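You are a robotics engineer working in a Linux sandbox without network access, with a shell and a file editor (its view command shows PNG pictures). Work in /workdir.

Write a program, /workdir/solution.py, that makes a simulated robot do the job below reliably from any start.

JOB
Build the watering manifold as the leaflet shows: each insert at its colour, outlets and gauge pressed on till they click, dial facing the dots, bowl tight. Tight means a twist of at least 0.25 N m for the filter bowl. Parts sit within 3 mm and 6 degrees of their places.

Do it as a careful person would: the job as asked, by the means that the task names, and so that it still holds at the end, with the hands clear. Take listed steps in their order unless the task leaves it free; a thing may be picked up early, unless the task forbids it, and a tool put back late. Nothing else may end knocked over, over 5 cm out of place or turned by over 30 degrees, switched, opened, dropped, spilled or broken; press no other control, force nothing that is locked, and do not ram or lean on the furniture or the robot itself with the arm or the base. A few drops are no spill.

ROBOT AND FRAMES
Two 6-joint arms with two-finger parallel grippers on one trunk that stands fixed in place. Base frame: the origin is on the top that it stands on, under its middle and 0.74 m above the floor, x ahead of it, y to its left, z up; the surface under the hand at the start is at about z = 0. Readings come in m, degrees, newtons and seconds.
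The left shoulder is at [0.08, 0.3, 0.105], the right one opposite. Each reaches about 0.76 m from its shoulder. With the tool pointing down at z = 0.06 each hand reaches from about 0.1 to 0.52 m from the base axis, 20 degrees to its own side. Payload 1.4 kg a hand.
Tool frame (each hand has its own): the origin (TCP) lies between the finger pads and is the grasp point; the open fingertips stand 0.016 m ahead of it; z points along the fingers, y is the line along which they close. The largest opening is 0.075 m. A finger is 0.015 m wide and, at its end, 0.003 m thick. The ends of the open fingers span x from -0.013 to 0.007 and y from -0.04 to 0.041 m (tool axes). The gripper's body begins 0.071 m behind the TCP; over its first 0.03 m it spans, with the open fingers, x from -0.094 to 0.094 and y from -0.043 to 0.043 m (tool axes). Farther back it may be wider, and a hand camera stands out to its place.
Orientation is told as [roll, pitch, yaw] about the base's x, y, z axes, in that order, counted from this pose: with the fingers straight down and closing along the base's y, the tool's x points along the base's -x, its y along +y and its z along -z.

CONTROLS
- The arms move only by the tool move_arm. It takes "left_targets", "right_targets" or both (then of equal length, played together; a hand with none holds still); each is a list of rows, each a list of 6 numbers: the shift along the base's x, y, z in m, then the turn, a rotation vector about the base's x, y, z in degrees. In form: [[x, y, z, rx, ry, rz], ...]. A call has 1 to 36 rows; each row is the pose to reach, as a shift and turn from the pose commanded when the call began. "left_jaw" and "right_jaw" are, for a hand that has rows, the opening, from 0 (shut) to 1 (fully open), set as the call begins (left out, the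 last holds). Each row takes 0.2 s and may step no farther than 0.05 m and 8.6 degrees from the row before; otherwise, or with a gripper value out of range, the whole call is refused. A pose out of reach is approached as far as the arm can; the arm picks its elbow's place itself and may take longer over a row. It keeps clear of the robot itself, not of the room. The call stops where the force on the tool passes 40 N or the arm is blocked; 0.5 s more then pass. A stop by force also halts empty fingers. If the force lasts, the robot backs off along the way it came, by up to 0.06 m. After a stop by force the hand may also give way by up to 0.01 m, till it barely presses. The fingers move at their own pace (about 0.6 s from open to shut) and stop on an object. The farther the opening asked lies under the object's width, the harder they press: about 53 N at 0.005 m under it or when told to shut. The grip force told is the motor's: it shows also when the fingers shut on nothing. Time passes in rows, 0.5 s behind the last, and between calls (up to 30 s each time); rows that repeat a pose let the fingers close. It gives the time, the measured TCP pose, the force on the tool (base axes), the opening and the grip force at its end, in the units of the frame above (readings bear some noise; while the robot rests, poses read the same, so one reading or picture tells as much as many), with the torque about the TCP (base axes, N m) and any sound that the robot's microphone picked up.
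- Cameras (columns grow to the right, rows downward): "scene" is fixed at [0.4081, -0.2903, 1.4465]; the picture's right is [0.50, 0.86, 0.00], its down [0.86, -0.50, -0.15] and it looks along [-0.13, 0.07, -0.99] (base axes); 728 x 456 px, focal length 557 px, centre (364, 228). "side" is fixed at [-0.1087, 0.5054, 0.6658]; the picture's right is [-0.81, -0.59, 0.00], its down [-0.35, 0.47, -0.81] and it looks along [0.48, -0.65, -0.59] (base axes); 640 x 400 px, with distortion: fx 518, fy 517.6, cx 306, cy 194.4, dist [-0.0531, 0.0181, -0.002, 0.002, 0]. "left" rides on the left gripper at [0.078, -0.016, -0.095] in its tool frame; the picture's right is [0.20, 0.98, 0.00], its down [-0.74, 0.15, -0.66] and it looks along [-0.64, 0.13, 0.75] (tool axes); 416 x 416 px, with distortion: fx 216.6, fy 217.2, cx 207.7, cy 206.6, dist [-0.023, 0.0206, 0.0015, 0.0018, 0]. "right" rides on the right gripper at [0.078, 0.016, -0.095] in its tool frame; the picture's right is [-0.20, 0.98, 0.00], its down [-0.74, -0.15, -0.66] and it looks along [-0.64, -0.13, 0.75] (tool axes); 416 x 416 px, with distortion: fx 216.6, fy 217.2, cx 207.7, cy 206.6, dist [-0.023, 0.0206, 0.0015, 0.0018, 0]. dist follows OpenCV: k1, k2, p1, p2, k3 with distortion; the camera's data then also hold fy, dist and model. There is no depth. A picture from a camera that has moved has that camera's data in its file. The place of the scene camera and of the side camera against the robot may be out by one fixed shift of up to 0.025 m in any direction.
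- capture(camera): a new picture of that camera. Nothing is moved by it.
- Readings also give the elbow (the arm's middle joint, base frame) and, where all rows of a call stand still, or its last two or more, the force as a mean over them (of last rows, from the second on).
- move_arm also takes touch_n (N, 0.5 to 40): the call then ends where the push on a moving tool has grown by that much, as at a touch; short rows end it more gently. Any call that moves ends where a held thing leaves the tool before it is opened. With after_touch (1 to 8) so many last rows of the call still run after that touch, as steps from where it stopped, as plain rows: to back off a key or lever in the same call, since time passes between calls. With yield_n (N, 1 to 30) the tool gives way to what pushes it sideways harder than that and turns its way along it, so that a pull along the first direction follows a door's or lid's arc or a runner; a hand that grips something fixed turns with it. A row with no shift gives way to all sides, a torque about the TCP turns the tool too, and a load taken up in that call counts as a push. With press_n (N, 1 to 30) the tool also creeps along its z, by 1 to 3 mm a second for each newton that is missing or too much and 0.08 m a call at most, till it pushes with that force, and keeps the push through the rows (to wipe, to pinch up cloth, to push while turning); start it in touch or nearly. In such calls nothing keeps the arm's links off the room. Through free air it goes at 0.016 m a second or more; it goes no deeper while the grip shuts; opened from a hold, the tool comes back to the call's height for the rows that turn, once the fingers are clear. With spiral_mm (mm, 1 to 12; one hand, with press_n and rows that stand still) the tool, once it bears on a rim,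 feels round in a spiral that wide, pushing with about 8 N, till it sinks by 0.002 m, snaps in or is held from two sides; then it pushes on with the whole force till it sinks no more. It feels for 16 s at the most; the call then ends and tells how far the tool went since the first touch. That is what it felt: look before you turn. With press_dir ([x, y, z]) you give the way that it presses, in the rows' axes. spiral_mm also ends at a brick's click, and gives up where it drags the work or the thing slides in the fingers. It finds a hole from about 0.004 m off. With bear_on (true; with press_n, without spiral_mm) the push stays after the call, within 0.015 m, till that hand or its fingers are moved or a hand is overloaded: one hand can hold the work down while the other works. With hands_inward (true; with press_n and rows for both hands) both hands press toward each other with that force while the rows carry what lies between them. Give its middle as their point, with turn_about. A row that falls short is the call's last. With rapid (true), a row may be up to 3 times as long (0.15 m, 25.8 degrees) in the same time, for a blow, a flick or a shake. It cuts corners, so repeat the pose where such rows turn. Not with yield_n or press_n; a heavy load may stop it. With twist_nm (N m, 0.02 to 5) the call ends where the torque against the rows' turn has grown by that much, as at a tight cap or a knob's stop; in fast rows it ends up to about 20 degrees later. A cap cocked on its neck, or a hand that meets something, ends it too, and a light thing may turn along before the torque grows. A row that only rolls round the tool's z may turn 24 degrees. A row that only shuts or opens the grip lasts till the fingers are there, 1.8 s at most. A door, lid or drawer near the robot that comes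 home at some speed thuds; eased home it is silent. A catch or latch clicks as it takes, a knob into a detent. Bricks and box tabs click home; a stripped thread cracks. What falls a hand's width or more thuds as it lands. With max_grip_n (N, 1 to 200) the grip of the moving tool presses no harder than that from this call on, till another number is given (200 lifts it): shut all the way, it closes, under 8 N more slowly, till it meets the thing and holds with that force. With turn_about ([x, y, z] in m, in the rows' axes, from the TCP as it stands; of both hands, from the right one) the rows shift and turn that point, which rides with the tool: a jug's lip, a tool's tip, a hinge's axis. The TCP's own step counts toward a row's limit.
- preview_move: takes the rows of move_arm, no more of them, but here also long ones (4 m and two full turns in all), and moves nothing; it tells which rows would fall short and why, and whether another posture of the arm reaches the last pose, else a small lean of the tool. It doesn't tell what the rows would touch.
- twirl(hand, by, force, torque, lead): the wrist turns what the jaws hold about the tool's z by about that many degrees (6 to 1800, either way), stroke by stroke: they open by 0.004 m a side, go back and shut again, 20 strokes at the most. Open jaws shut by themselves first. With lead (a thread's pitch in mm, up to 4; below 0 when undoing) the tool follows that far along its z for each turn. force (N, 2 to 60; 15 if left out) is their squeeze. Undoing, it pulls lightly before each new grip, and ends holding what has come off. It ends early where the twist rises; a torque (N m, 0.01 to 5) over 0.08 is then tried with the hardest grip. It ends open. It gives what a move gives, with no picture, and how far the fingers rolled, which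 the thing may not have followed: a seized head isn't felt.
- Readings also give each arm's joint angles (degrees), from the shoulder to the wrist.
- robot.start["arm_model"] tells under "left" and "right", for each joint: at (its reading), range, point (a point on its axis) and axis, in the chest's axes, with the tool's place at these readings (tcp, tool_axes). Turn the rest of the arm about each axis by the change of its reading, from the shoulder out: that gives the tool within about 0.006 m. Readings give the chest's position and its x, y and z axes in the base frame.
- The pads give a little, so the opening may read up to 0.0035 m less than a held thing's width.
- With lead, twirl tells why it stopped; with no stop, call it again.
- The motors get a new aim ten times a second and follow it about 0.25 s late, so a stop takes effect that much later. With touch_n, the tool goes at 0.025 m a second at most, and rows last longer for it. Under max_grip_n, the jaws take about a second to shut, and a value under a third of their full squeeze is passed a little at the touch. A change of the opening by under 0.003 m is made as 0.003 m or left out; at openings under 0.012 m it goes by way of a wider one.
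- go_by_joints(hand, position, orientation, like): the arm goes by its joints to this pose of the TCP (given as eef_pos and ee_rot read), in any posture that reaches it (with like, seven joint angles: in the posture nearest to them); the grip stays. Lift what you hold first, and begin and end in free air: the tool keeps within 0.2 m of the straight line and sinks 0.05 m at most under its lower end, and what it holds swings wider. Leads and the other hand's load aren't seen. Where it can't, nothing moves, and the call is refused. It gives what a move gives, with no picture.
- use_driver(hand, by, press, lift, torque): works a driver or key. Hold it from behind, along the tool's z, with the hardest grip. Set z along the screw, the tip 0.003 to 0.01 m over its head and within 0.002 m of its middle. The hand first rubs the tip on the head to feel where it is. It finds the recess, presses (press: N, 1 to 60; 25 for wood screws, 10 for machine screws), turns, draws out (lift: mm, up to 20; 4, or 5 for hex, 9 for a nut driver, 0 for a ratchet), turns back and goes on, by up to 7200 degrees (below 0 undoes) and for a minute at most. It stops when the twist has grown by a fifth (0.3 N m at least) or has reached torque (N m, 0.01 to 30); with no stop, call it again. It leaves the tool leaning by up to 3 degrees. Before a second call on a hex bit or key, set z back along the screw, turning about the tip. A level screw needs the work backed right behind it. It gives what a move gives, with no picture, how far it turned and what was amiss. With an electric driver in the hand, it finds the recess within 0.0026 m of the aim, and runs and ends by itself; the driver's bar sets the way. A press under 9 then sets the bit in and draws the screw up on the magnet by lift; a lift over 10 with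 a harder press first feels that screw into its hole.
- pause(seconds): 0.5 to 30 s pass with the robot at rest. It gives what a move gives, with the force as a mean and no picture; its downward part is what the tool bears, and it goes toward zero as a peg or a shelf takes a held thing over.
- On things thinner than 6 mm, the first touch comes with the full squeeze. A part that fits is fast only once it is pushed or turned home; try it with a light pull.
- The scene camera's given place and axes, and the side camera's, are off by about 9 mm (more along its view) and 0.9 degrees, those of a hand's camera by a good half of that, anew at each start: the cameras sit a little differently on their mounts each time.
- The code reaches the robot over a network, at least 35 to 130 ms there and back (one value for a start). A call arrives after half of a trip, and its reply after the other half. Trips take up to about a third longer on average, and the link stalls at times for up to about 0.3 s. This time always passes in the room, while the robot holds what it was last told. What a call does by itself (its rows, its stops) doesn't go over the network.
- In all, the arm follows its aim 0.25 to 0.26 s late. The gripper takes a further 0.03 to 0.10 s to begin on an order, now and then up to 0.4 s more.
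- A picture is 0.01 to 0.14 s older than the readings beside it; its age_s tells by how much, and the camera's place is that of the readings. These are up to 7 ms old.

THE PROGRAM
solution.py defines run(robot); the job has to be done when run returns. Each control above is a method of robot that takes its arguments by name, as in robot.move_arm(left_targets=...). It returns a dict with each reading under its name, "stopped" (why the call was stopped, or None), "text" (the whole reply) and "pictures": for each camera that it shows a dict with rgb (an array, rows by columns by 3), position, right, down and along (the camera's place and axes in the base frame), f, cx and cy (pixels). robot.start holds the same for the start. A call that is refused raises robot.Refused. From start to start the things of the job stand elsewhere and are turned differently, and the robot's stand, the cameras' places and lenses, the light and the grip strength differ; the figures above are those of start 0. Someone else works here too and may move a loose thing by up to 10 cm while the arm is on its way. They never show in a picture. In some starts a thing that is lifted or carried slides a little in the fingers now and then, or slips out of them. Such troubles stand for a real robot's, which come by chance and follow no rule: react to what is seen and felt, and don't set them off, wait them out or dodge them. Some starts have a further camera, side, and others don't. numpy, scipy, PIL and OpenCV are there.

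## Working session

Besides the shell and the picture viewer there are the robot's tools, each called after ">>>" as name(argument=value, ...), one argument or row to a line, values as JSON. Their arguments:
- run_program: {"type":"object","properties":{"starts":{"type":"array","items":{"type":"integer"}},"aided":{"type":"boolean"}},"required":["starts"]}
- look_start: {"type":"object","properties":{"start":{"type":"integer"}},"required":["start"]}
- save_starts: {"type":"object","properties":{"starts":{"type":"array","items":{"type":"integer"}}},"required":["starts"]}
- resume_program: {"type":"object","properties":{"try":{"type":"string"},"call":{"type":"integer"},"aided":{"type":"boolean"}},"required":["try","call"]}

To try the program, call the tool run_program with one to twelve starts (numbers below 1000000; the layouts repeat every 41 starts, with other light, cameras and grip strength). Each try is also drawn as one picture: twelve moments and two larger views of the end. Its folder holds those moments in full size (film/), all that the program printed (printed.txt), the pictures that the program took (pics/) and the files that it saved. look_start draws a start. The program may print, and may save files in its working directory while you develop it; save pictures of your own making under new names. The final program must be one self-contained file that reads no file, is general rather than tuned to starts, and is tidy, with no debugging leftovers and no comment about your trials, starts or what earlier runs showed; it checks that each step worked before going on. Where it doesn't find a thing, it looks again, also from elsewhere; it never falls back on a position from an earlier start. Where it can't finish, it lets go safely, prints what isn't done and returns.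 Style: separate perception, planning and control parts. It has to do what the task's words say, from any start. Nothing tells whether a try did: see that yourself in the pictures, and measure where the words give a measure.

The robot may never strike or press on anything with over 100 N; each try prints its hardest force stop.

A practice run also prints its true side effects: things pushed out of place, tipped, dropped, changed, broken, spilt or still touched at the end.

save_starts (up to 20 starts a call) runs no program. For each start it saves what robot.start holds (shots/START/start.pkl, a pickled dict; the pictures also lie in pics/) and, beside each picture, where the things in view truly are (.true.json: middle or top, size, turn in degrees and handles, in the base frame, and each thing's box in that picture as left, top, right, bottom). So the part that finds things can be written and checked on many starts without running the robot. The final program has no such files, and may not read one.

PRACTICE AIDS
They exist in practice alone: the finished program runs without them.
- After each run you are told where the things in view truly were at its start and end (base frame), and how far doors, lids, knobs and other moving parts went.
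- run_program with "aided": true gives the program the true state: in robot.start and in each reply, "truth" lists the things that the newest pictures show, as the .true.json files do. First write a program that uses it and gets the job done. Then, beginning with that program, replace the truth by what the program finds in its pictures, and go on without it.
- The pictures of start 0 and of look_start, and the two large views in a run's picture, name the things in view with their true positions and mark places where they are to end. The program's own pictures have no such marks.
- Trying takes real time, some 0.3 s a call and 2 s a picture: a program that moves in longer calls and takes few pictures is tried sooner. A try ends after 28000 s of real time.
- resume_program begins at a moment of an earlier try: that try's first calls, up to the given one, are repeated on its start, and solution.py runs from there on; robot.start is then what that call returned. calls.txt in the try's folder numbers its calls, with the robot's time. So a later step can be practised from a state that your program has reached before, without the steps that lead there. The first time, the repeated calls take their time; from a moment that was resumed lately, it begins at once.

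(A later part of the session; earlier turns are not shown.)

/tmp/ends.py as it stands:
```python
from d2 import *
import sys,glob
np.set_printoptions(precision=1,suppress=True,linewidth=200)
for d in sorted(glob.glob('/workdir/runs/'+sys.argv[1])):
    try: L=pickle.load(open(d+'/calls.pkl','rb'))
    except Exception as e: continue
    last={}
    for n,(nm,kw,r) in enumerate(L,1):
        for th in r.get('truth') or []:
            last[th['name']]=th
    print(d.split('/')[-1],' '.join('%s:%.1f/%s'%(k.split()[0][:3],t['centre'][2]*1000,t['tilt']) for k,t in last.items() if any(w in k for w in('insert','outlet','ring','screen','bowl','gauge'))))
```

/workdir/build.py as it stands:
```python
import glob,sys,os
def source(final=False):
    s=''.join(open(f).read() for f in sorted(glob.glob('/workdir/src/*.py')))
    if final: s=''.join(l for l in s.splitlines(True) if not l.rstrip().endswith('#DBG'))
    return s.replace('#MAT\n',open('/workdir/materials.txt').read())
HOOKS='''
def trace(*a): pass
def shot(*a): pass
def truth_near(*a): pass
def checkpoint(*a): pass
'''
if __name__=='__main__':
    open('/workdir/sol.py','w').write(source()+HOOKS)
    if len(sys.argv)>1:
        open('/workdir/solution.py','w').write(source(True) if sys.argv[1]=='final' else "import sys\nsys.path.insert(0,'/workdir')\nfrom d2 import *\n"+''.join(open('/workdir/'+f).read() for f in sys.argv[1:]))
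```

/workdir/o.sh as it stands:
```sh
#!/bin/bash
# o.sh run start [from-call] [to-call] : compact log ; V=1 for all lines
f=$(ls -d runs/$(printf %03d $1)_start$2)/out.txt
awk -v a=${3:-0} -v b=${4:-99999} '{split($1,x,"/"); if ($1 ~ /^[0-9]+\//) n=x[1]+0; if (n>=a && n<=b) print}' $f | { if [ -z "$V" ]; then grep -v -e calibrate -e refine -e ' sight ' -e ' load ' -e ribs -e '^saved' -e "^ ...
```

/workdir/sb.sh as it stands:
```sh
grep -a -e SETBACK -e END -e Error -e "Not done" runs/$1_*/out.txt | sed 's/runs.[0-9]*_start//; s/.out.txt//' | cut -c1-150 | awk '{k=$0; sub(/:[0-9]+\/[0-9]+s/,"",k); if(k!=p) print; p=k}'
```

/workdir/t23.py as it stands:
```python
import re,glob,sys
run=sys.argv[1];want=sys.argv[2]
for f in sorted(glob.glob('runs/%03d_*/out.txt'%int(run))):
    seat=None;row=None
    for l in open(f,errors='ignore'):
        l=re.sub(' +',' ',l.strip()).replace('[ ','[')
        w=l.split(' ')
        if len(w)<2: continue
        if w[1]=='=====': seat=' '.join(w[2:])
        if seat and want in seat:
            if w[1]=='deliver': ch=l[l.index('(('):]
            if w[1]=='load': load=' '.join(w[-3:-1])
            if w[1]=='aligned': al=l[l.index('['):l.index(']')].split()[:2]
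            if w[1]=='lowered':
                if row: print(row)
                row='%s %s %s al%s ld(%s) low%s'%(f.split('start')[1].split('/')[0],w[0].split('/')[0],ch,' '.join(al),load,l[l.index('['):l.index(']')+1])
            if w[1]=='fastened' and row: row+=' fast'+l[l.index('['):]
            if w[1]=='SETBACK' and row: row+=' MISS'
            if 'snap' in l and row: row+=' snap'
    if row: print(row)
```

```bash
cd /workdir; sh sb.sh 043; ./py /tmp/ends.py '043_*' | cut -c1-170; ./py t23.py 043 gauge | cut -c1-170; sh o.sh 43 446 | awk '/===== white/,/===== green/' | grep -v "agreement\|dial\|cross" | cut -c1-170
```

```text
444:END 893 1257.6 157.366947418
445:END 975 1330.2 184.319055597
446:948/1382s SETBACK it doesn't go in 
446:959/1394s SETBACK it has tipped between the fingers 
446:END 1044 1506.5 180.950271632
447:END 912 1299.4 153.008565743
448:851/1169s SETBACK it doesn't go in 
448:END 888 1211.4 139.857760557
449:119/176s SETBACK it doesn't go in 
449:END 932 1329.1 174.890124147
450:END 880 1241.3 153.172370016
451:END 952 1327.9 145.208895584
452:579/804s SETBACK it doesn't go in 
452:583/807s SETBACK it has tipped between the fingers 
452:END 911 1268.9 101.212162124
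453:233/358s SETBACK it doesn't go in 
453:END 865 1231.8 137.410769037
454:1033/1514s SETBACK it doesn't go in 
454:END 1072 1558.6 181.946986966
455:478/675s SETBACK the hand has no room as the part lies now 
455:484/687s SETBACK it isn't where it was seen 
455:END 945 1332.2 148.245397092
043_start444 blu:58.0/1 yel:58.0/1 red:58.0/0 whi:58.0/1 gre:58.0/2 fil:77.0/0 sea:45.0/0 bar:69.0/0 fil:87.0/0 pre:79.0/0 rin:6.0/0 ins:9.0/0
043_start445 blu:58.0/1 yel:58.0/1 red:58.0/3 whi:58.0/2 gre:58.0/2 fil:77.0/0 sea:45.0/0 bar:69.0/0 fil:87.0/0 pre:79.0/0 rin:6.0/0 ins:9.0/0
043_start446 blu:58.0/0 yel:58.0/0 red:58.0/1 whi:59.0/4 gre:58.0/0 fil:77.0/0 sea:45.0/0 bar:69.0/0 fil:87.0/0 pre:79.0/0 ins:9.0/0 rin:6.0/0
043_start447 blu:58.0/0 yel:58.0/1 red:58.0/1 whi:58.0/1 gre:58.0/1 fil:77.0/0 sea:45.0/0 bar:69.0/0 fil:87.0/0 pre:79.0/0 ins:9.0/0 rin:6.0/0
043_start448 blu:58.0/1 yel:58.0/1 red:58.0/1 whi:58.0/1 gre:58.0/1 fil:77.0/0 sea:45.0/0 bar:69.0/0 fil:87.0/0 pre:79.0/0 ins:9.0/0 rin:6.0/0
043_start449 blu:58.0/1 yel:58.0/1 red:58.0/0 whi:58.0/1 gre:58.0/1 fil:77.0/0 sea:45.0/0 bar:69.0/0 fil:87.0/0 pre:79.0/0 rin:6.0/0 ins:9.0/0
043_start450 blu:58.0/0 yel:58.0/1 red:58.0/0 whi:58.0/1 gre:58.0/1 fil:77.0/0 sea:45.0/0 bar:69.0/0 fil:87.0/0 pre:79.0/0 ins:9.0/0 rin:6.0/0
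043_start451 blu:58.0/2 yel:58.0/1 red:58.0/1 whi:58.0/1 gre:58.0/0 fil:77.0/0 sea:45.0/0 bar:69.0/0 fil:87.0/0 pre:79.0/0 ins:9.0/0 rin:6.0/0
043_start452 blu:58.0/0 yel:58.0/1 red:58.0/1 whi:58.0/1 gre:58.0/1 fil:77.0/0 sea:45.0/0 bar:69.0/0 fil:87.0/0 pre:79.0/0 ins:9.0/0 rin:6.0/0
043_start453 blu:58.0/0 yel:58.0/1 red:58.0/1 whi:58.0/2 gre:58.0/1 fil:77.0/0 sea:45.0/0 bar:69.0/0 fil:87.0/0 pre:79.0/0 ins:9.0/0 rin:6.0/0
043_start454 blu:58.0/0 yel:58.0/0 red:58.0/0 whi:58.0/0 gre:58.0/2 fil:77.0/0 sea:45.0/0 bar:69.0/0 fil:87.0/0 pre:79.0/0 rin:6.0/0 ins:9.0/0
043_start455 blu:58.0/1 yel:58.0/1 red:58.0/1 whi:58.0/2 gre:58.0/0 fil:77.0/0 sea:45.0/0 bar:69.0/0 fil:87.0/0 pre:79.0/0 rin:6.0/0 ins:9.0/0
444 860 ((r -63 0) (r -24 0)) al[-0.2 0. ld(42.5 0.788) low[-0.9 -0.5 2. ] fast[0.6 0.1 2.5] snap
445 942 ((r -64 0) (r -24 0)) al[0.6 -0.9 ld(35.4 0.722) low[1.1 0.6 4.2] fast[1. -0. 4.4] snap
446 945 ((r -62 0) (r -24 0)) al[-1. -0.5 ld(34 0.744) low[-1.1 0.6 7.3] fast[-0.8 0.3 7.3] MISS MISS
446 1010 ((r -62 0) (r -24 0)) al[0.1 -0.8 ld(32.4 0.788) low[-2.4 0.8 1. ] fast[-3.2 0.8 0.7] snap
447 880 ((r -57 0) (r -24 0)) al[0.4 0.3 ld(53.6 0.816) low[2. -0.2 0.7] fast[1.6 0.4 3.6] snap
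448 804 ((r -63 0) (r -24 0)) al[-0.3 0.3 ld(37.4 0.822) low[3.8 -0.4 1.3] fast[1.2 0.5 2.7]
448 845 ((r -25 0)) al[-0.5 0.1 ld(91 0.481) low[0.2 -0.4 10.7] fast[1.2 0.7 11.6] MISS
448 875 ((r -25 0)) al[-0.5 -0.2 ld(95 0.597) low[-2.1 -0.6 6.2] snap
449 897 ((r -62 0) (r -24 0)) al[0.7 0.3 ld(30.2 0.51) low[-1.2 0.1 2.6] fast[0.2 0.9 3.9] snap
450 848 ((r -63 0) (r -24 0)) al[0.1 -0.2 ld(31.7 0.725) low[-2.1 0.1 2.3] fast[-0.8 0.1 2.5] snap
451 938 ((r -59 0)) al[-0.2 0.3 ld(136 0.504) low[1.1 1.6 1.8] snap
452 880 ((r -60 0) (r 0 0)) al[0.8 -0.4 ld(158 0.583) low[-0.9 -0.5 3. ] fast[0.6 -0.5 3.2] snap
453 831 ((r -63 0) (r -24 0)) al[0.2 0.2 ld(35.9 0.684) low[-0.9 1. 3.1] fast[-0.8 1.1 4.2] snap
454 981 ((r -61 0) (r -24 0)) al[0. -0.2 ld(40.6 0.633) low[1.2 0.4 0.8] fast[1.5 0.3 3.5]
454 1027 ((r -24 0)) al[1.5 -0.3 ld(69 0.519) low[2.9 3.1 11.8] fast[2.7 4.3 12.9] MISS
454 1059 ((r -26 0)) al[-0.2 0.2 ld(68 0.519) low[-3.6 -0.6 0.7] snap
455 899 ((r -66 0) (r -24 0)) al[0.1 -0.8 ld(39 0.739) low[1.8 -2.3 3.6] fast[3.2 -0.6 5.2]
455 932 ((r -28 0)) al[-0.2 0.2 ld(70 0.47) low[-1.1 -0.1 0.8] snap
175/250s ===== white insert
182/266s fetch [398.9 -468.7 13.7] 36.9 4.2 ((r 24 0)) [-8.8 0 34.4] 30
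187/277s pregrasp [0.5 1.5 0.1 -0.2 -2.5 0.2] 41 0.976
192/282s reached [0 0.] [-0.6 -0.5 -1.4 0.1 0.1 0.] [1.7 -1.1 -0.2]
193/283s gripped 15.6
197/286s deliver 3.09 ((r 23 0))
212/303s lowered [-0.5 1.2 8.2] [-0.4 -2.1 4.1]
215/306s push 16 [2.3 -1.1 0.4] 0.806 [0.5 0.1 14.8]
216/308s push 22 [2.7 -1.5 -3.7] 0.21 [1.8 1.7 20.8]
217/309s push 27 [1.3 -3.7 -6.9] 0.489 [2.1 1.4 27.4]
220/311s fastened [0.4 0.9 -0.7]
227/321s verify white insert [0.3 0 0.1 1 1.4 -13.1] 47 1 ((insert [341 -426 59.] 5 79))
227/321s ===== green insert
```

```bash
cd /workdir && cp -r src src_bak43 && python3 build.py final && python3 lint.py solution.py | grep -v "unused local"; wc solution.py; grep -n "DBG\|truth" solution.py | head; cp solution.py final_044.py; ls
```

```text
unused globals ['SHALLOW', 'TILTS', 'run', 'insert_shape']
stored never read set()
long lines []
  3009  17865 144017 solution.py
__pycache__
ba.py
ba0.pkl
ba1.pkl
ba2.pkl
ba2.py
ba3.py
boards.pkl
build.py
cal.pkl
cand.py
close.pkl
d2.py
dev.py
ed.py
final_039.py
final_044.py
fing.pkl
fing.py
fing2.pkl
fing2.py
gauge.pkl
kin.py
km.py
lab.pkl
lint.py
m.py
m2.py
m3.py
materials.txt
mont.py
o.sh
pics
play.py
py
runs
sb.sh
shots
sol.py
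sol_t22.py
solution.py
src
src_bak28
src_bak29
src_bak31
src_bak33
src_bak34
src_bak35
src_bak39
src_bak41
src_bak43
start0
t1.py
t10.py
t11.py
t12.py
t13.py
t14.py
t15.py
t16.py
t17.py
t18.py
t19.py
t2.py
t20.py
t21.py
t22.py
t23.py
t24.py
t25.py
t26.py
t27.py
t28.py
t29.py
t3.py
t30.py
t31.py
t32.py
t33.py
t34.py
t35.py
t36.py
t37.py
t38.py
t39.py
t4.py
t40.py
t41.pkl
t41.py
t42.pkl
t42.py
t43.py
t44.py
t45.py
t46.py
t47.py
t5.py
t6.py
t7.py
t8.py
t9.py
tab.py
train.py
v
why.py
worlds.pkl
x0.py
x1.py
x2.py
x3.py
x4.py
x5.py
x6.py
x7.py
x8.py
x9.py
xa.py
xb.py
xg.py
xlib.py
xr.py
```

```bash
cd /workdir && sed -n 1,560p solution.py
```

```text
"""Builds the watering manifold as its leaflet shows.

The order is the leaflet's: inserts, outlets, seal ring, filter screen, bowl, gauge.
The file has these parts: geometry, models, perception, planning, control and the job.
Lengths are in mm and angles in degrees; a pose is a 4 x 4 matrix. The world frame is the
robot's base frame with the bench top at z = 0.
"""
import contextlib
import copy
import functools
import itertools
from dataclasses import dataclass, field, replace

import cv2
import numpy as np
from scipy.optimize import least_squares
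from scipy.spatial.transform import Rotation

cv2.setNumThreads(1)

# ======================================================================================
# Geometry
# ======================================================================================

UP = np.array([0.0, 0.0, 1.0])
RAD = np.pi / 180


def shift(x=0.0, y=0.0, z=0.0):
    pose = np.eye(4)
    pose[:3, 3] = x, y, z
    return pose


def turn(axis, angle):
    """Pose turned about the x (0), y (1) or z (2) axis."""
    i, j = (axis + 1) % 3, (axis + 2) % 3
    pose = np.eye(4)
    pose[i, i] = pose[j, j] = np.cos(angle * RAD)
    pose[j, i] = np.sin(angle * RAD)
    pose[i, j] = -pose[j, i]
    return pose


def flat(x, y, yaw, z=0.0):
    return shift(x, y, z) @ turn(2, yaw)


def inverse(pose):
    out = np.eye(4)
    out[:3, :3] = pose[:3, :3].T
    out[:3, 3] = -out[:3, :3] @ pose[:3, 3]
    return out


def place(pose, points):
    return np.asarray(points, float) @ pose[:3, :3].T + pose[:3, 3]


def nudged(pose, step, about=None):
    """The pose after a shift and a rotation vector in world axes, turning about a point."""
    about = pose[:3, 3] if about is None else about
    rotation = cv2.Rodrigues(np.asarray(step[3:], float) * RAD)[0]
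    out = np.eye(4)
    out[:3, :3] = rotation @ pose[:3, :3]
    out[:3, 3] = rotation @ (pose[:3, 3] - about) + about + step[:3]
    return out


def gap(start, end, local=(0, 0, 0)):
    """Shift of a point that rides with the pose, and rotation vector, from start to end."""
    rotation = Rotation.from_matrix(end[:3, :3] @ start[:3, :3].T).as_rotvec(degrees=True)
    return np.r_[place(end, local) - place(start, local), rotation]


def length(vector):
    return np.linalg.norm(vector, axis=-1)


def unit(vector):
    return vector / (length(vector)[..., None] + 1e-12)


def heading(vector):
    return np.arctan2(vector[1], vector[0]) / RAD


def lean(pose):
    """Angle between the pose's z axis and the vertical."""
    return np.arccos(np.clip(pose[2, 2], -1, 1)) / RAD


def wrap(angle):
    return (angle + 180) % 360 - 180


def circle(radius, z=0.0, count=32, x=0.0, y=0.0):
    angles = (np.arange(count) + 0.5) * 2 * np.pi / count
    return np.c_[x + radius * np.cos(angles), y + radius * np.sin(angles), np.full(count, float(z))]


def corners(low, high):
    return np.array(list(itertools.product(*zip(low, high))), float)


def along(points, spacing):
    """Points spread evenly along a polyline, and the line's direction at each."""
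    points = np.asarray(points, float)
    spots, directions = [], []
        count = max(1, round(length(b - a) / spacing))
        spots.append(a + np.outer((np.arange(count) + 0.5) / count, b - a))
        directions.append(np.tile(unit(b - a), (count, 1)))
    return np.vstack(spots), np.vstack(directions)


# ----- The arm. Joints: swing, three pitches, side bend, roll about the tool's z. -----

DOWN = np.diag([-1.0, 1.0, -1.0, 1.0])
ARM_BASE = {"left": np.array([60.0, 300.0, 105.0]), "right": np.array([60.0, -300.0, 105.0])}
JOINT_AXIS = (2, 1, 1, 1, 0, 2)
JOINT_AT = ((0, 0, 0), (20, 0, 0), (0, 0, 264), (-60, 0, 245), (0, 0, 74), (0, 0, 0))
TCP_AT = np.array([44.0, 0.0, 166.3])
JOINT_LOW = np.array([-148.0, -88, 2, -88, -88, -118])
JOINT_HIGH = np.array([148.0, 118, 149, 88, 88, 118])      # a tighter elbow brings the hand too near the shoulder


def hand_pose(point, yaw, pitch=0.0):
    """Fingers down, turned by yaw; a positive pitch raises the hand's camera."""
    return flat(point[0], point[1], yaw, point[2]) @ DOWN @ turn(1, pitch)


def link_poses(side, joints):
    """Poses of the six links and, last, of the tool."""
    pose, poses = shift(*ARM_BASE[side]), []
    for axis, at, angle in zip(JOINT_AXIS, JOINT_AT, joints):
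        step = turn(axis, angle)
        step[:3, 3] = at
        pose = pose @ step
        poses.append(pose)
    return poses + [pose @ shift(*TCP_AT)]


def forward(side, joints):
    return link_poses(side, joints)[-1]


def solve_joints(side, tool):
    """Joint angles for one tool pose or a stack of them, with the elbow up; NaN where it is too far."""
    wrist = tool[..., :3, 3] - tool[..., :3, :3] @ TCP_AT - ARM_BASE[side]
    swing = np.arctan2(wrist[..., 1], wrist[..., 0])
    across = np.cos(swing)[..., None] * tool[..., 1, :3] - np.sin(swing)[..., None] * tool[..., 0, :3]
    outward = np.cos(swing) * tool[..., 0, 2] + np.sin(swing) * tool[..., 1, 2]
    pitch = np.arctan2(outward, tool[..., 2, 2]) % (2 * np.pi)
    bend, roll = -np.arcsin(np.clip(across[..., 2], -1, 1)), np.arctan2(across[..., 0], across[..., 1])
    upper, fore, hand = JOINT_AT[2][2], length(JOINT_AT[3]), JOINT_AT[4][2]
    out = length(wrist[..., :2]) - JOINT_AT[1][0] - hand * np.sin(pitch)
    high = wrist[..., 2] - hand * np.cos(pitch)
    cosine = (out ** 2 + high ** 2 - upper ** 2 - fore ** 2) / (2 * upper * fore)
    fold = np.arccos(np.where(np.abs(cosine) <= 1, cosine, np.nan))
    shoulder = np.arctan2(out, high) - np.arctan2(fore * np.sin(fold), upper + fore * cosine)
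    elbow = fold + np.arctan2(-JOINT_AT[3][0], JOINT_AT[3][2])
    return np.stack([swing, shoulder, elbow, pitch - shoulder - elbow, bend, roll], -1) / RAD


def joint_margin(joints):
    """Degrees left to the nearest joint's end; negative where there is no such posture."""
    return np.nan_to_num(np.minimum(joints - JOINT_LOW, JOINT_HIGH - joints).min(-1), nan=-90)


# ======================================================================================
# Models: what the things look like and how much room they take
# ======================================================================================

@dataclass
class Piece:
    """A convex piece of one material. A face has a normal and shows only from that side."""
    material: str
    points: np.ndarray
    level: float
    normal: np.ndarray = None


@dataclass
class Solid:
    """A box, or an upright cylinder, for keeping clear of."""
    pose: np.ndarray
    half: np.ndarray
    is_round: bool = False


class Room:
    """The solids that an arm has to keep clear of."""

    def __init__(self, solids):
        poses = np.array([solid.pose for solid in solids])
        self.axes, self.centres = poses[:, :3, :3], poses[:, :3, 3]
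        self.half = np.array([solid.half for solid in solids], float)
        self.is_round = np.array([solid.is_round for solid in solids])
        self.extent = (np.abs(self.axes) @ self.half[..., None])[..., 0]

    def gaps(self, points, margins=0.0, enough=25.0):
        """The least gap between the points and each solid that is near them."""
        low, high = ((points.T - margins).min(1) - enough, (points.T + margins).max(1) + enough)
        near = ((self.centres + self.extent > low) & (self.centres - self.extent < high)).all(1)
        local = np.abs((points - self.centres[near, None]) @ self.axes[near])
        is_round = self.is_round[near]
        local[is_round, :, 0] = np.hypot(local[is_round, :, 0], local[is_round, :, 1])
        local[is_round, :, 1] = -1e3
        beyond = local - self.half[near, None]
        distance = length(np.maximum(beyond, 0)) + np.minimum(beyond.max(2), 0)
        return np.r_[(distance - margins).min(1), enough]


@dataclass
class Shape:
    """Pieces stacked along z, with the foot at z = 0."""
    pieces: list = field(default_factory=list)
    solids: list = field(default_factory=list)

    def drum(self, material, radius, low, high, bevel=0.0, x=0.0):
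        rings = [(radius, low + bevel), (radius, high - bevel)]
        rings += [(radius - bevel, low), (radius - bevel, high)] if bevel else []
        points = np.vstack([circle(r, z, x=x) for r, z in rings])
        self.pieces.append(Piece(material, points, (low + high) / 2))
        half = np.array([radius, radius, (high - low) / 2])
        self.solids.append(Solid(shift(x, 0, (low + high) / 2), half, True))
        return self

    def block(self, material, low, high):
        low, high = np.array(low, float), np.array(high, float)
        self.pieces.append(Piece(material, corners(low, high), (low[2] + high[2]) / 2))
        self.solids.append(Solid(shift(*(low + high) / 2), (high - low) / 2))
        return self

    def face(self, material, points, normal=UP):
        """Paints a flat patch on the piece that was added last."""
        self.pieces.append(Piece(material, points, self.pieces[-1].level, np.array(normal, float)))
        return self

    def points(self):
        return np.vstack([piece.points for piece in self.pieces])

    def middle(self):
        return (self.points.min(0) + self.points.max(0)) / 2


# ----- The manifold. Its frame lies on the bench under the middle port; x runs from the
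# filter head along the ports, and the dots are on the -y side. -----

COLOURS = ("blue", "yellow", "red", "white", "green")
PORT_X = (-100.0, -50.0, 0.0, 50.0, 100.0)
GAUGE_X, HEAD_X = -155.0, -220.2
BOARD_LOW, BOARD_HIGH = (-299.7, -61.7, 0.0), (148.8, 44.6, 12.0)
DOT_Y, DOT_RADIUS = -33.85, 8.93
BODY_HALF, BODY_TOP, HEAD_RADIUS = 18.56, 42.0, 29.6
PORT_TOP, GAUGE_PORT_TOP, NECK_TOP, BOWL_HOME = 55.0, 57.0, 59.5, 48.0


def board_shape():
    top = BOARD_HIGH[2]
    shape = Shape().block("wood", BOARD_LOW, BOARD_HIGH)
    for colour, x in zip(COLOURS, PORT_X):
        shape.face(colour, circle(DOT_RADIUS, top, x=x, y=DOT_Y))
    shape.block("dark", (-254, -BODY_HALF, top), (120, BODY_HALF, BODY_TOP))
    shape.drum("dark", HEAD_RADIUS, top, BODY_TOP, x=HEAD_X)
    shape.block("brass", (-282, -10, 16), (-254, 10, 37))
    shape.drum("dark", 18.5, BODY_TOP, NECK_TOP, x=HEAD_X)
    shape.drum("brass", 11, BODY_TOP, GAUGE_PORT_TOP, x=GAUGE_X)
    for x in PORT_X:
        shape.drum("dark", 10.5, BODY_TOP, PORT_TOP, x=x)
    return shape


def insert_shape(colour):
    return Shape().drum(colour, 5.2, 0, 12.2, 1.1).drum(colour, 8.5, 12.2, 28, 0.7)


def gauge_shape():
    """The dial faces -y."""
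    shape = Shape().drum("brass", 4.8, 0, 13.3, 0.8).block("brass", (-7, -7, 13.3), (7, 7, 24))
    dial = shift(z=45) @ turn(0, 90)
    shape.pieces.append(Piece("case", place(dial, Shape().drum("case", 21.8, -10, 10, 1.2).points), 45))
    shape.solids.append(Solid(dial, np.array([22.0, 22, 10]), True))
    shape.face("white", place(dial, circle(19.8, 10.4)), (0, -1, 0))
    return shape.face("back", place(dial, circle(21.4, -9.5)), (0, 1, 0))


def leaflet_shape():
    """A sheet that leans back from its lower edge, which runs along x."""
    sheet = turn(0, LEAFLET_SLOPE)
    points = place(sheet, corners((-LEAFLET_HALF, 0, 0), (LEAFLET_HALF, LEAFLET_TALL, 0)))
    solid = Solid(sheet @ shift(0, LEAFLET_TALL / 2, -40), np.array([LEAFLET_HALF, LEAFLET_TALL / 2, 40]))
    return Shape([Piece("white", points, 0)], [solid])


def case_shape():
    shape = Shape().block("paint", (-172, -77, 0), (172, 77, 115))
    shape.solids.append(Solid(shift(z=130), np.array([60.0, 10, 15])))
    return shape


LEAFLET_HALF, LEAFLET_TALL, LEAFLET_SLOPE = 210.0, 300.0, 60.0
BOARD = board_shape()
SHAPES = {
    "board": BOARD,
    **{colour: insert_shape(colour) for colour in COLOURS},
    "outlet": Shape().drum("glass", 14.75, 0, 34.4, 1.5).drum("dark", 14.9, 34.4, 36.2, 0.5)
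                     .drum("dark", 3.2, 36.2, 54, 0.8),
    "ring": Shape().drum("red", 28, 0, 6).face("hollow", circle(20, 6)),
    "screen": Shape().drum("orange", 12, 0, 21).drum("mesh", 11.7, 21, 50).drum("orange", 12, 50, 70),
    "bowl": Shape().drum("blue", 25.5, 0, 18.5).drum("blue", 24.5, 18.5, 69.5).drum("blue", 23, 64, 77, 2.8),
    "gauge": gauge_shape(),
    "rest": Shape().drum("wood", 23, 0, 8).face("wood", circle(16, 11)),
    "strip": Shape().block("wood", (-110, -20, 0), (110, 20, 18)),
    "holder": Shape().block("wood", (-25, -25, 0), (25, 25, 22)),
    "case": case_shape(),
    "leaflet": leaflet_shape(),
    "hose": Shape().drum("dark", 107, 0, 63).face("hollow", circle(80, 32)),
}

STRIP_FLOOR, HOLDER_FLOOR, RING_REST = 6.0, 9.0, 8.0
MAST = np.linspace((0, 0, 0), (-125, 0, 640), 9)
WORK_AREA = np.array([(-620.0, -600), (520, 440)])      # in the board's frame; walls may stand past its high ends
BENCH_EDGE = -40.0                                      # x behind the robot's feet
LARGE = ("leaflet", "case", "hose")
PEGS = (*COLOURS, "screen", "gauge")        # parts that go into a hole
PARTS = {**dict.fromkeys(COLOURS, 1), "outlet": 5, "ring": 1, "screen": 1, "bowl": 1, "gauge": 1}


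@dataclass(eq=False)
class Thing:
    kind: str
    pose: np.ndarray
    sunk: bool = False          # its stem is in a hole
    mounted: bool = False
    grain: float = 1.0          # size of a pixel on it when it was last seen
    share: float = 0.0          # of its edges that were found then
    rivals: tuple = ()          # all readings that the picture allowed then

    @property
    def shape(self):
        """What can be seen of it."""
        return Shape(SHAPES[self.kind].pieces[1:], SHAPES[self.kind].solids) if self.sunk else SHAPES[self.kind]

    @property
    def middle(self):
        return place(self.pose, SHAPES[self.kind].middle)

    @property
    def points(self):
        return place(self.pose, SHAPES[self.kind].points)

    @property
    def solids(self):
        return [Solid(self.pose @ solid.pose, solid.half, solid.is_round) for solid in self.shape.solids]


def lying(kind, x, y, yaw, z=0.0, flip=False):
    """A part on its side, with its middle over (x, y) and its top end toward yaw; a gauge dial up, or flipped."""
    shape = SHAPES[kind]
    rise = shape.points[:, 1].max()
    return flat(x, y, yaw, z + rise) @ turn(1, 90) @ turn(2, 90 if flip else -90) @ shift(z=-shape.middle[2])


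# ----- A finger, in the tool frame; its thickness counts outward from the pad. -----

FINGER_TIP, FINGER_FRONT = 16.0, 5.0
FINGER_Z = np.array([16, 14, 10, 0, -10, -20, -30, -40, -47, -62])
FINGER_THICK = np.array([2.6, 3.0, 3.7, 5.49, 7.21, 11.22, 15.44, 19.62, 22.5, 23.0])
FINGER_BACK = np.array([-4.0, -6.4, -11.1, -21.88, -30.59, -39.42, -48.21, -57.0, -75.0, -94.0])
FULL_OPENING = 75.0


def pad_recess(z):
    return -0.54 + 0.06 * (FINGER_TIP - z)


def finger_points(sign, opening, rows):
    """Corners of the stretch of one finger between the given rows of its profile."""
    z, back, thick = FINGER_Z[rows], FINGER_BACK[rows], FINGER_THICK[rows]
    points = np.vstack([np.c_[x + 0 * z, y, z] for x in (FINGER_FRONT, back) for y in (pad_recess(z), thick)])
    points[:, 1] = sign * (points[:, 1] + opening / 2)
    return points


# ======================================================================================
# Perception
# ======================================================================================

# A colour is told by log(R/G), log(B/G) and log brightness, each against the bench top.
# For each material: its share of a picture, then mean, spread and correlations (12, 13, 23).
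MATERIALS = {
    "bench": (0.6, (0.000, 0.000, 0.019), (0.017, 0.021, 0.172), (0.14, 0.21, 0.36)),
    "wood": (0.12, (0.312, -0.176, -0.092), (0.044, 0.049, 0.241), (-0.41, -0.42, 0.38)),
    "dark": (0.1, (0.037, 0.113, -0.805), (0.041, 0.074, 0.307), (0.60, 0.01, -0.02)),
    "blue": (0.01, (-0.250, 0.564, -0.425), (0.094, 0.094, 0.233), (-0.55, 0.23, 0.14)),
    "yellow": (0.01, (0.248, -0.853, -0.103), (0.040, 0.269, 0.237), (-0.72, -0.40, 0.53)),
    "red": (0.01, (0.886, -0.010, -0.466), (0.209, 0.084, 0.226), (0.40, -0.49, 0.06)),
    "white": (0.02, (0.114, 0.112, 0.252), (0.029, 0.032, 0.231), (-0.45, -0.37, 0.56)),
    "green": (0.01, (-0.394, -0.374, -0.531), (0.135, 0.088, 0.275), (0.36, 0.15, 0.66)),
    "orange": (0.01, (0.579, -0.432, -0.510), (0.125, 0.208, 0.417), (-0.80, -0.55, 0.35)),
    "brass": (0.01, (0.275, -0.522, -0.427), (0.073, 0.215, 0.386), (-0.66, -0.35, 0.33)),
    "glass": (0.02, (0.002, 0.161, -0.001), (0.030, 0.049, 0.291), (0.04, 0.43, 0.49)),
    "steel": (0.02, (0.074, 0.143, -0.026), (0.039, 0.076, 0.299), (0.10, 0.20, 0.75)),
    "mesh": (0.005, (0.113, -0.013, -0.459), (0.093, 0.052, 0.153), (-0.70, 0.05, 0.19)),
    "paint": (0.03, (-0.136, -0.142, -0.457), (0.046, 0.065, 0.222), (0.76, 0.35, 0.40)),
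    "shadow": (0.1, (0.000, 0.000, -0.500), (0.022, 0.032, 0.280), (0.30, 0.00, 0.00)),
}
COLOUR_LOW, COLOUR_STEP, COLOUR_CELLS = np.array([-1.2, -1.7, -2.2]), np.array([0.025, 0.025, 0.1]), (128, 128, 36)


def evidence_tables():
    """For each material and colour cell: the log odds that a pixel shows that material."""
    cells = np.stack(np.meshgrid(*map(np.arange, COLOUR_CELLS), indexing="ij"), -1).reshape(-1, 3)
    colours = (COLOUR_LOW + (cells + 0.5) * COLOUR_STEP).astype(np.float32)
    density, anything = {}, 1e-3
    for name, (share, mean, spread, (ab, ac, bc)) in MATERIALS.items():
        root = np.linalg.cholesky(np.array([[1, ab, ac], [ab, 1, bc], [ac, bc, 1]]) * np.outer(spread, spread))
        squared = (((colours - mean) @ np.linalg.inv(root).T) ** 2).sum(1)
        density[name] = (0.07 / np.linalg.det(root) * (1 + squared / 8) ** -5.5).astype(np.float32)
        anything = anything + share * density[name]
    return {name: np.clip(np.log(value / anything + 1e-9), -3, 3).astype(np.float32)
            for name, value in density.items()}


EVIDENCE = evidence_tables()


def told_camera(picture):
    """The camera's pose as the robot tells it."""
    pose = shift(*np.array(picture["position"]) * 1000)
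    u, _, v = np.linalg.svd(np.array([picture["right"], picture["down"], picture["along"]]).T)
    pose[:3, :3] = u @ v
    return pose


def sample(image, pixels, border=None):
    pixels = np.asarray(pixels, np.float32)
    grid = pixels if pixels.ndim == 3 else pixels[None]
    mode = cv2.BORDER_REPLICATE if border is None else cv2.BORDER_CONSTANT
    values = cv2.remap(image, grid[..., 0], grid[..., 1], cv2.INTER_LINEAR, borderMode=mode, borderValue=border or 0)
    return values if pixels.ndim == 3 else values[0]


def fill_hull(image, pixels, value):
    hull = cv2.convexHull(np.round(np.clip(pixels, -3000, 3000) * 16).astype(np.int32))
    cv2.fillConvexPoly(image, hull, value, shift=4)


class View:
    """An undistorted picture with its camera's pose.

    One mask tells which pixels are in the open, another which of those are still unexplained.
    """

    def __init__(self, picture, pose):
        self.focal = np.array([picture["f"], picture.get("fy", picture["f"])])
        self.centre = np.array([picture["cx"], picture["cy"]])
        self.rgb = np.asarray(picture["rgb"], np.float32)
        self.size = self.rgb.shape[1::-1]
        if np.any(picture.get("dist", 0)):
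            lens = np.array([[self.focal[0], 0, self.centre[0]], [0, self.focal[1], self.centre[1]], [0, 0, 1]])
            maps = cv2.initUndistortRectifyMap(lens, np.array(picture["dist"], float), None, lens,
                                               self.size, cv2.CV_32FC1)
            self.rgb = np.maximum(cv2.remap(self.rgb, *maps, cv2.INTER_CUBIC, borderMode=cv2.BORDER_REPLICATE), 0)
        self.pose = pose
        self.open, self.fresh = np.ones((2, *self.rgb.shape[:2]), np.float32)
        self.cells = None

    def without(self, points):
        """The same view with a convex thing hidden."""
        view = copy.copy(self)
        view.open, view.fresh = self.open.copy(), self.fresh.copy()
        view.hide(points, 3)
        return view

    def unmasked(self):
        view = copy.copy(self)
        view.open = np.ones_like(self.open)
        return view

    @property
    def eye(self):
        return self.pose[:3, 3]

    def project(self, points):
        local = (np.asarray(points) - self.eye) @ self.pose[:3, :3]
        return local[..., :2] / np.maximum(local[..., 2:], 5) * self.focal + self.centre

    def on_plane(self, pixels, z):
        pixels = np.asarray(pixels, float)
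        rays = np.c_[(pixels - self.centre) / self.focal, np.ones(len(pixels))] @ self.pose[:3, :3].T
        return self.eye + rays * ((z - self.eye[2]) / np.minimum(rays[:, 2], -0.02))[:, None]

    def in_front(self, points):
        return (np.atleast_2d(points) - self.eye) @ self.pose[:3, 2] > 20

    def sees(self, points):
        return (sample(self.open, self.project(np.atleast_2d(points)), 0) > 0.99) & self.in_front(points)

    def hide(self, points, margin=2):
        """Marks the outline of a convex thing as not in the open."""
        pixels = self.project(points)
        fill_hull(self.open, (pixels[:, None] + circle(margin, count=8)[:, :2]).reshape(-1, 2), 0)
        self.fresh *= self.open

    def colours(self):
        """Colour features, with the most common greenish colour of the picture as the bench's."""
        logs = np.log(cv2.GaussianBlur(self.rgb, (0, 0), 0.6) + 12)
        features = np.dstack([logs[..., 0] - logs[..., 1], logs[..., 2] - logs[..., 1], logs.mean(2)])
        rows, columns = np.nonzero(self.open[::4, ::4])
        ground = self.on_plane(np.c_[columns, rows] * 4, 0)
        some = features[::4, ::4][rows, columns]
        greenish = (some[:, 0] > -0.35) & (some[:, 0] < 0.06) & (some[:, 0] + some[:, 1] < -0.08) & (some[:, 2] > 4.2)
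        on_bench = greenish & (length((ground[:, :2] - (330, -200)) / (270, 500)) < 1)
        some = some[on_bench if on_bench.sum() > 100 else greenish if greenish.any() else slice(None)]
        bench = np.median(some, axis=0)
        for reach in (0.12, 0.08):
            near = length((some - bench) / (1, 1, 5)) < reach
            bench = np.median(some[near], axis=0) if near.any() else bench
        return features - bench

    def evidence(self, material):
        if self.cells is None:
            cells = np.clip((self.colours() - COLOUR_LOW) / COLOUR_STEP, 0, np.subtract(COLOUR_CELLS, 1))
            self.cells = np.ravel_multi_index(cells.astype(int).transpose(2, 0, 1), COLOUR_CELLS)
        return EVIDENCE[material][self.cells]

    def bare(self):
        return np.maximum(self.evidence("bench"), self.evidence("shadow")) > -0.7


def visible_pieces(shape, pose, eye):
    """The pieces that face the eye, the farthest first. Of a gauge's steel, what is upright mirrors the bench."""
    eye = place(inverse(pose), eye)
    looks = {"case": "mirror", "back": "steel"} if abs(pose[2, 1]) > 0.7 else {"case": "steel", "back": "mirror"}
    pieces = [replace(piece, material=looks[piece.material]) if piece.material in looks else piece
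              for piece in shape.pieces if piece.normal is None or (eye - piece.points[0]) @ piece.normal > 0]
    return sorted(pieces, key=lambda piece: -abs(piece.level - eye[2]))


# ----- Coarse search: slide a drawing of the thing over the colour evidence. -----

def match(view, shape, poses, reach, cell, ranked=True):
    """Slides each pose along the bench by up to reach; gives (score, pose) pairs, if ranked the best first.

    The picture and the drawing are both cast onto a level plane through the thing. The score
    is the evidence summed over the drawing, in mm2, less the like colour just around it.
    """
    middle = place(poses[0], shape.middle)

    def cast(points):
        rays = points - view.eye
        return (view.eye + rays * ((middle[2] - view.eye[2]) / np.minimum(rays[:, 2:], -8)) - middle)[:, :2] / cell

    half = int(min(max(np.abs(cast(place(pose, shape.points))).max() for pose in poses), 150)) + 4
    slide = int(np.ceil(reach / cell))
```

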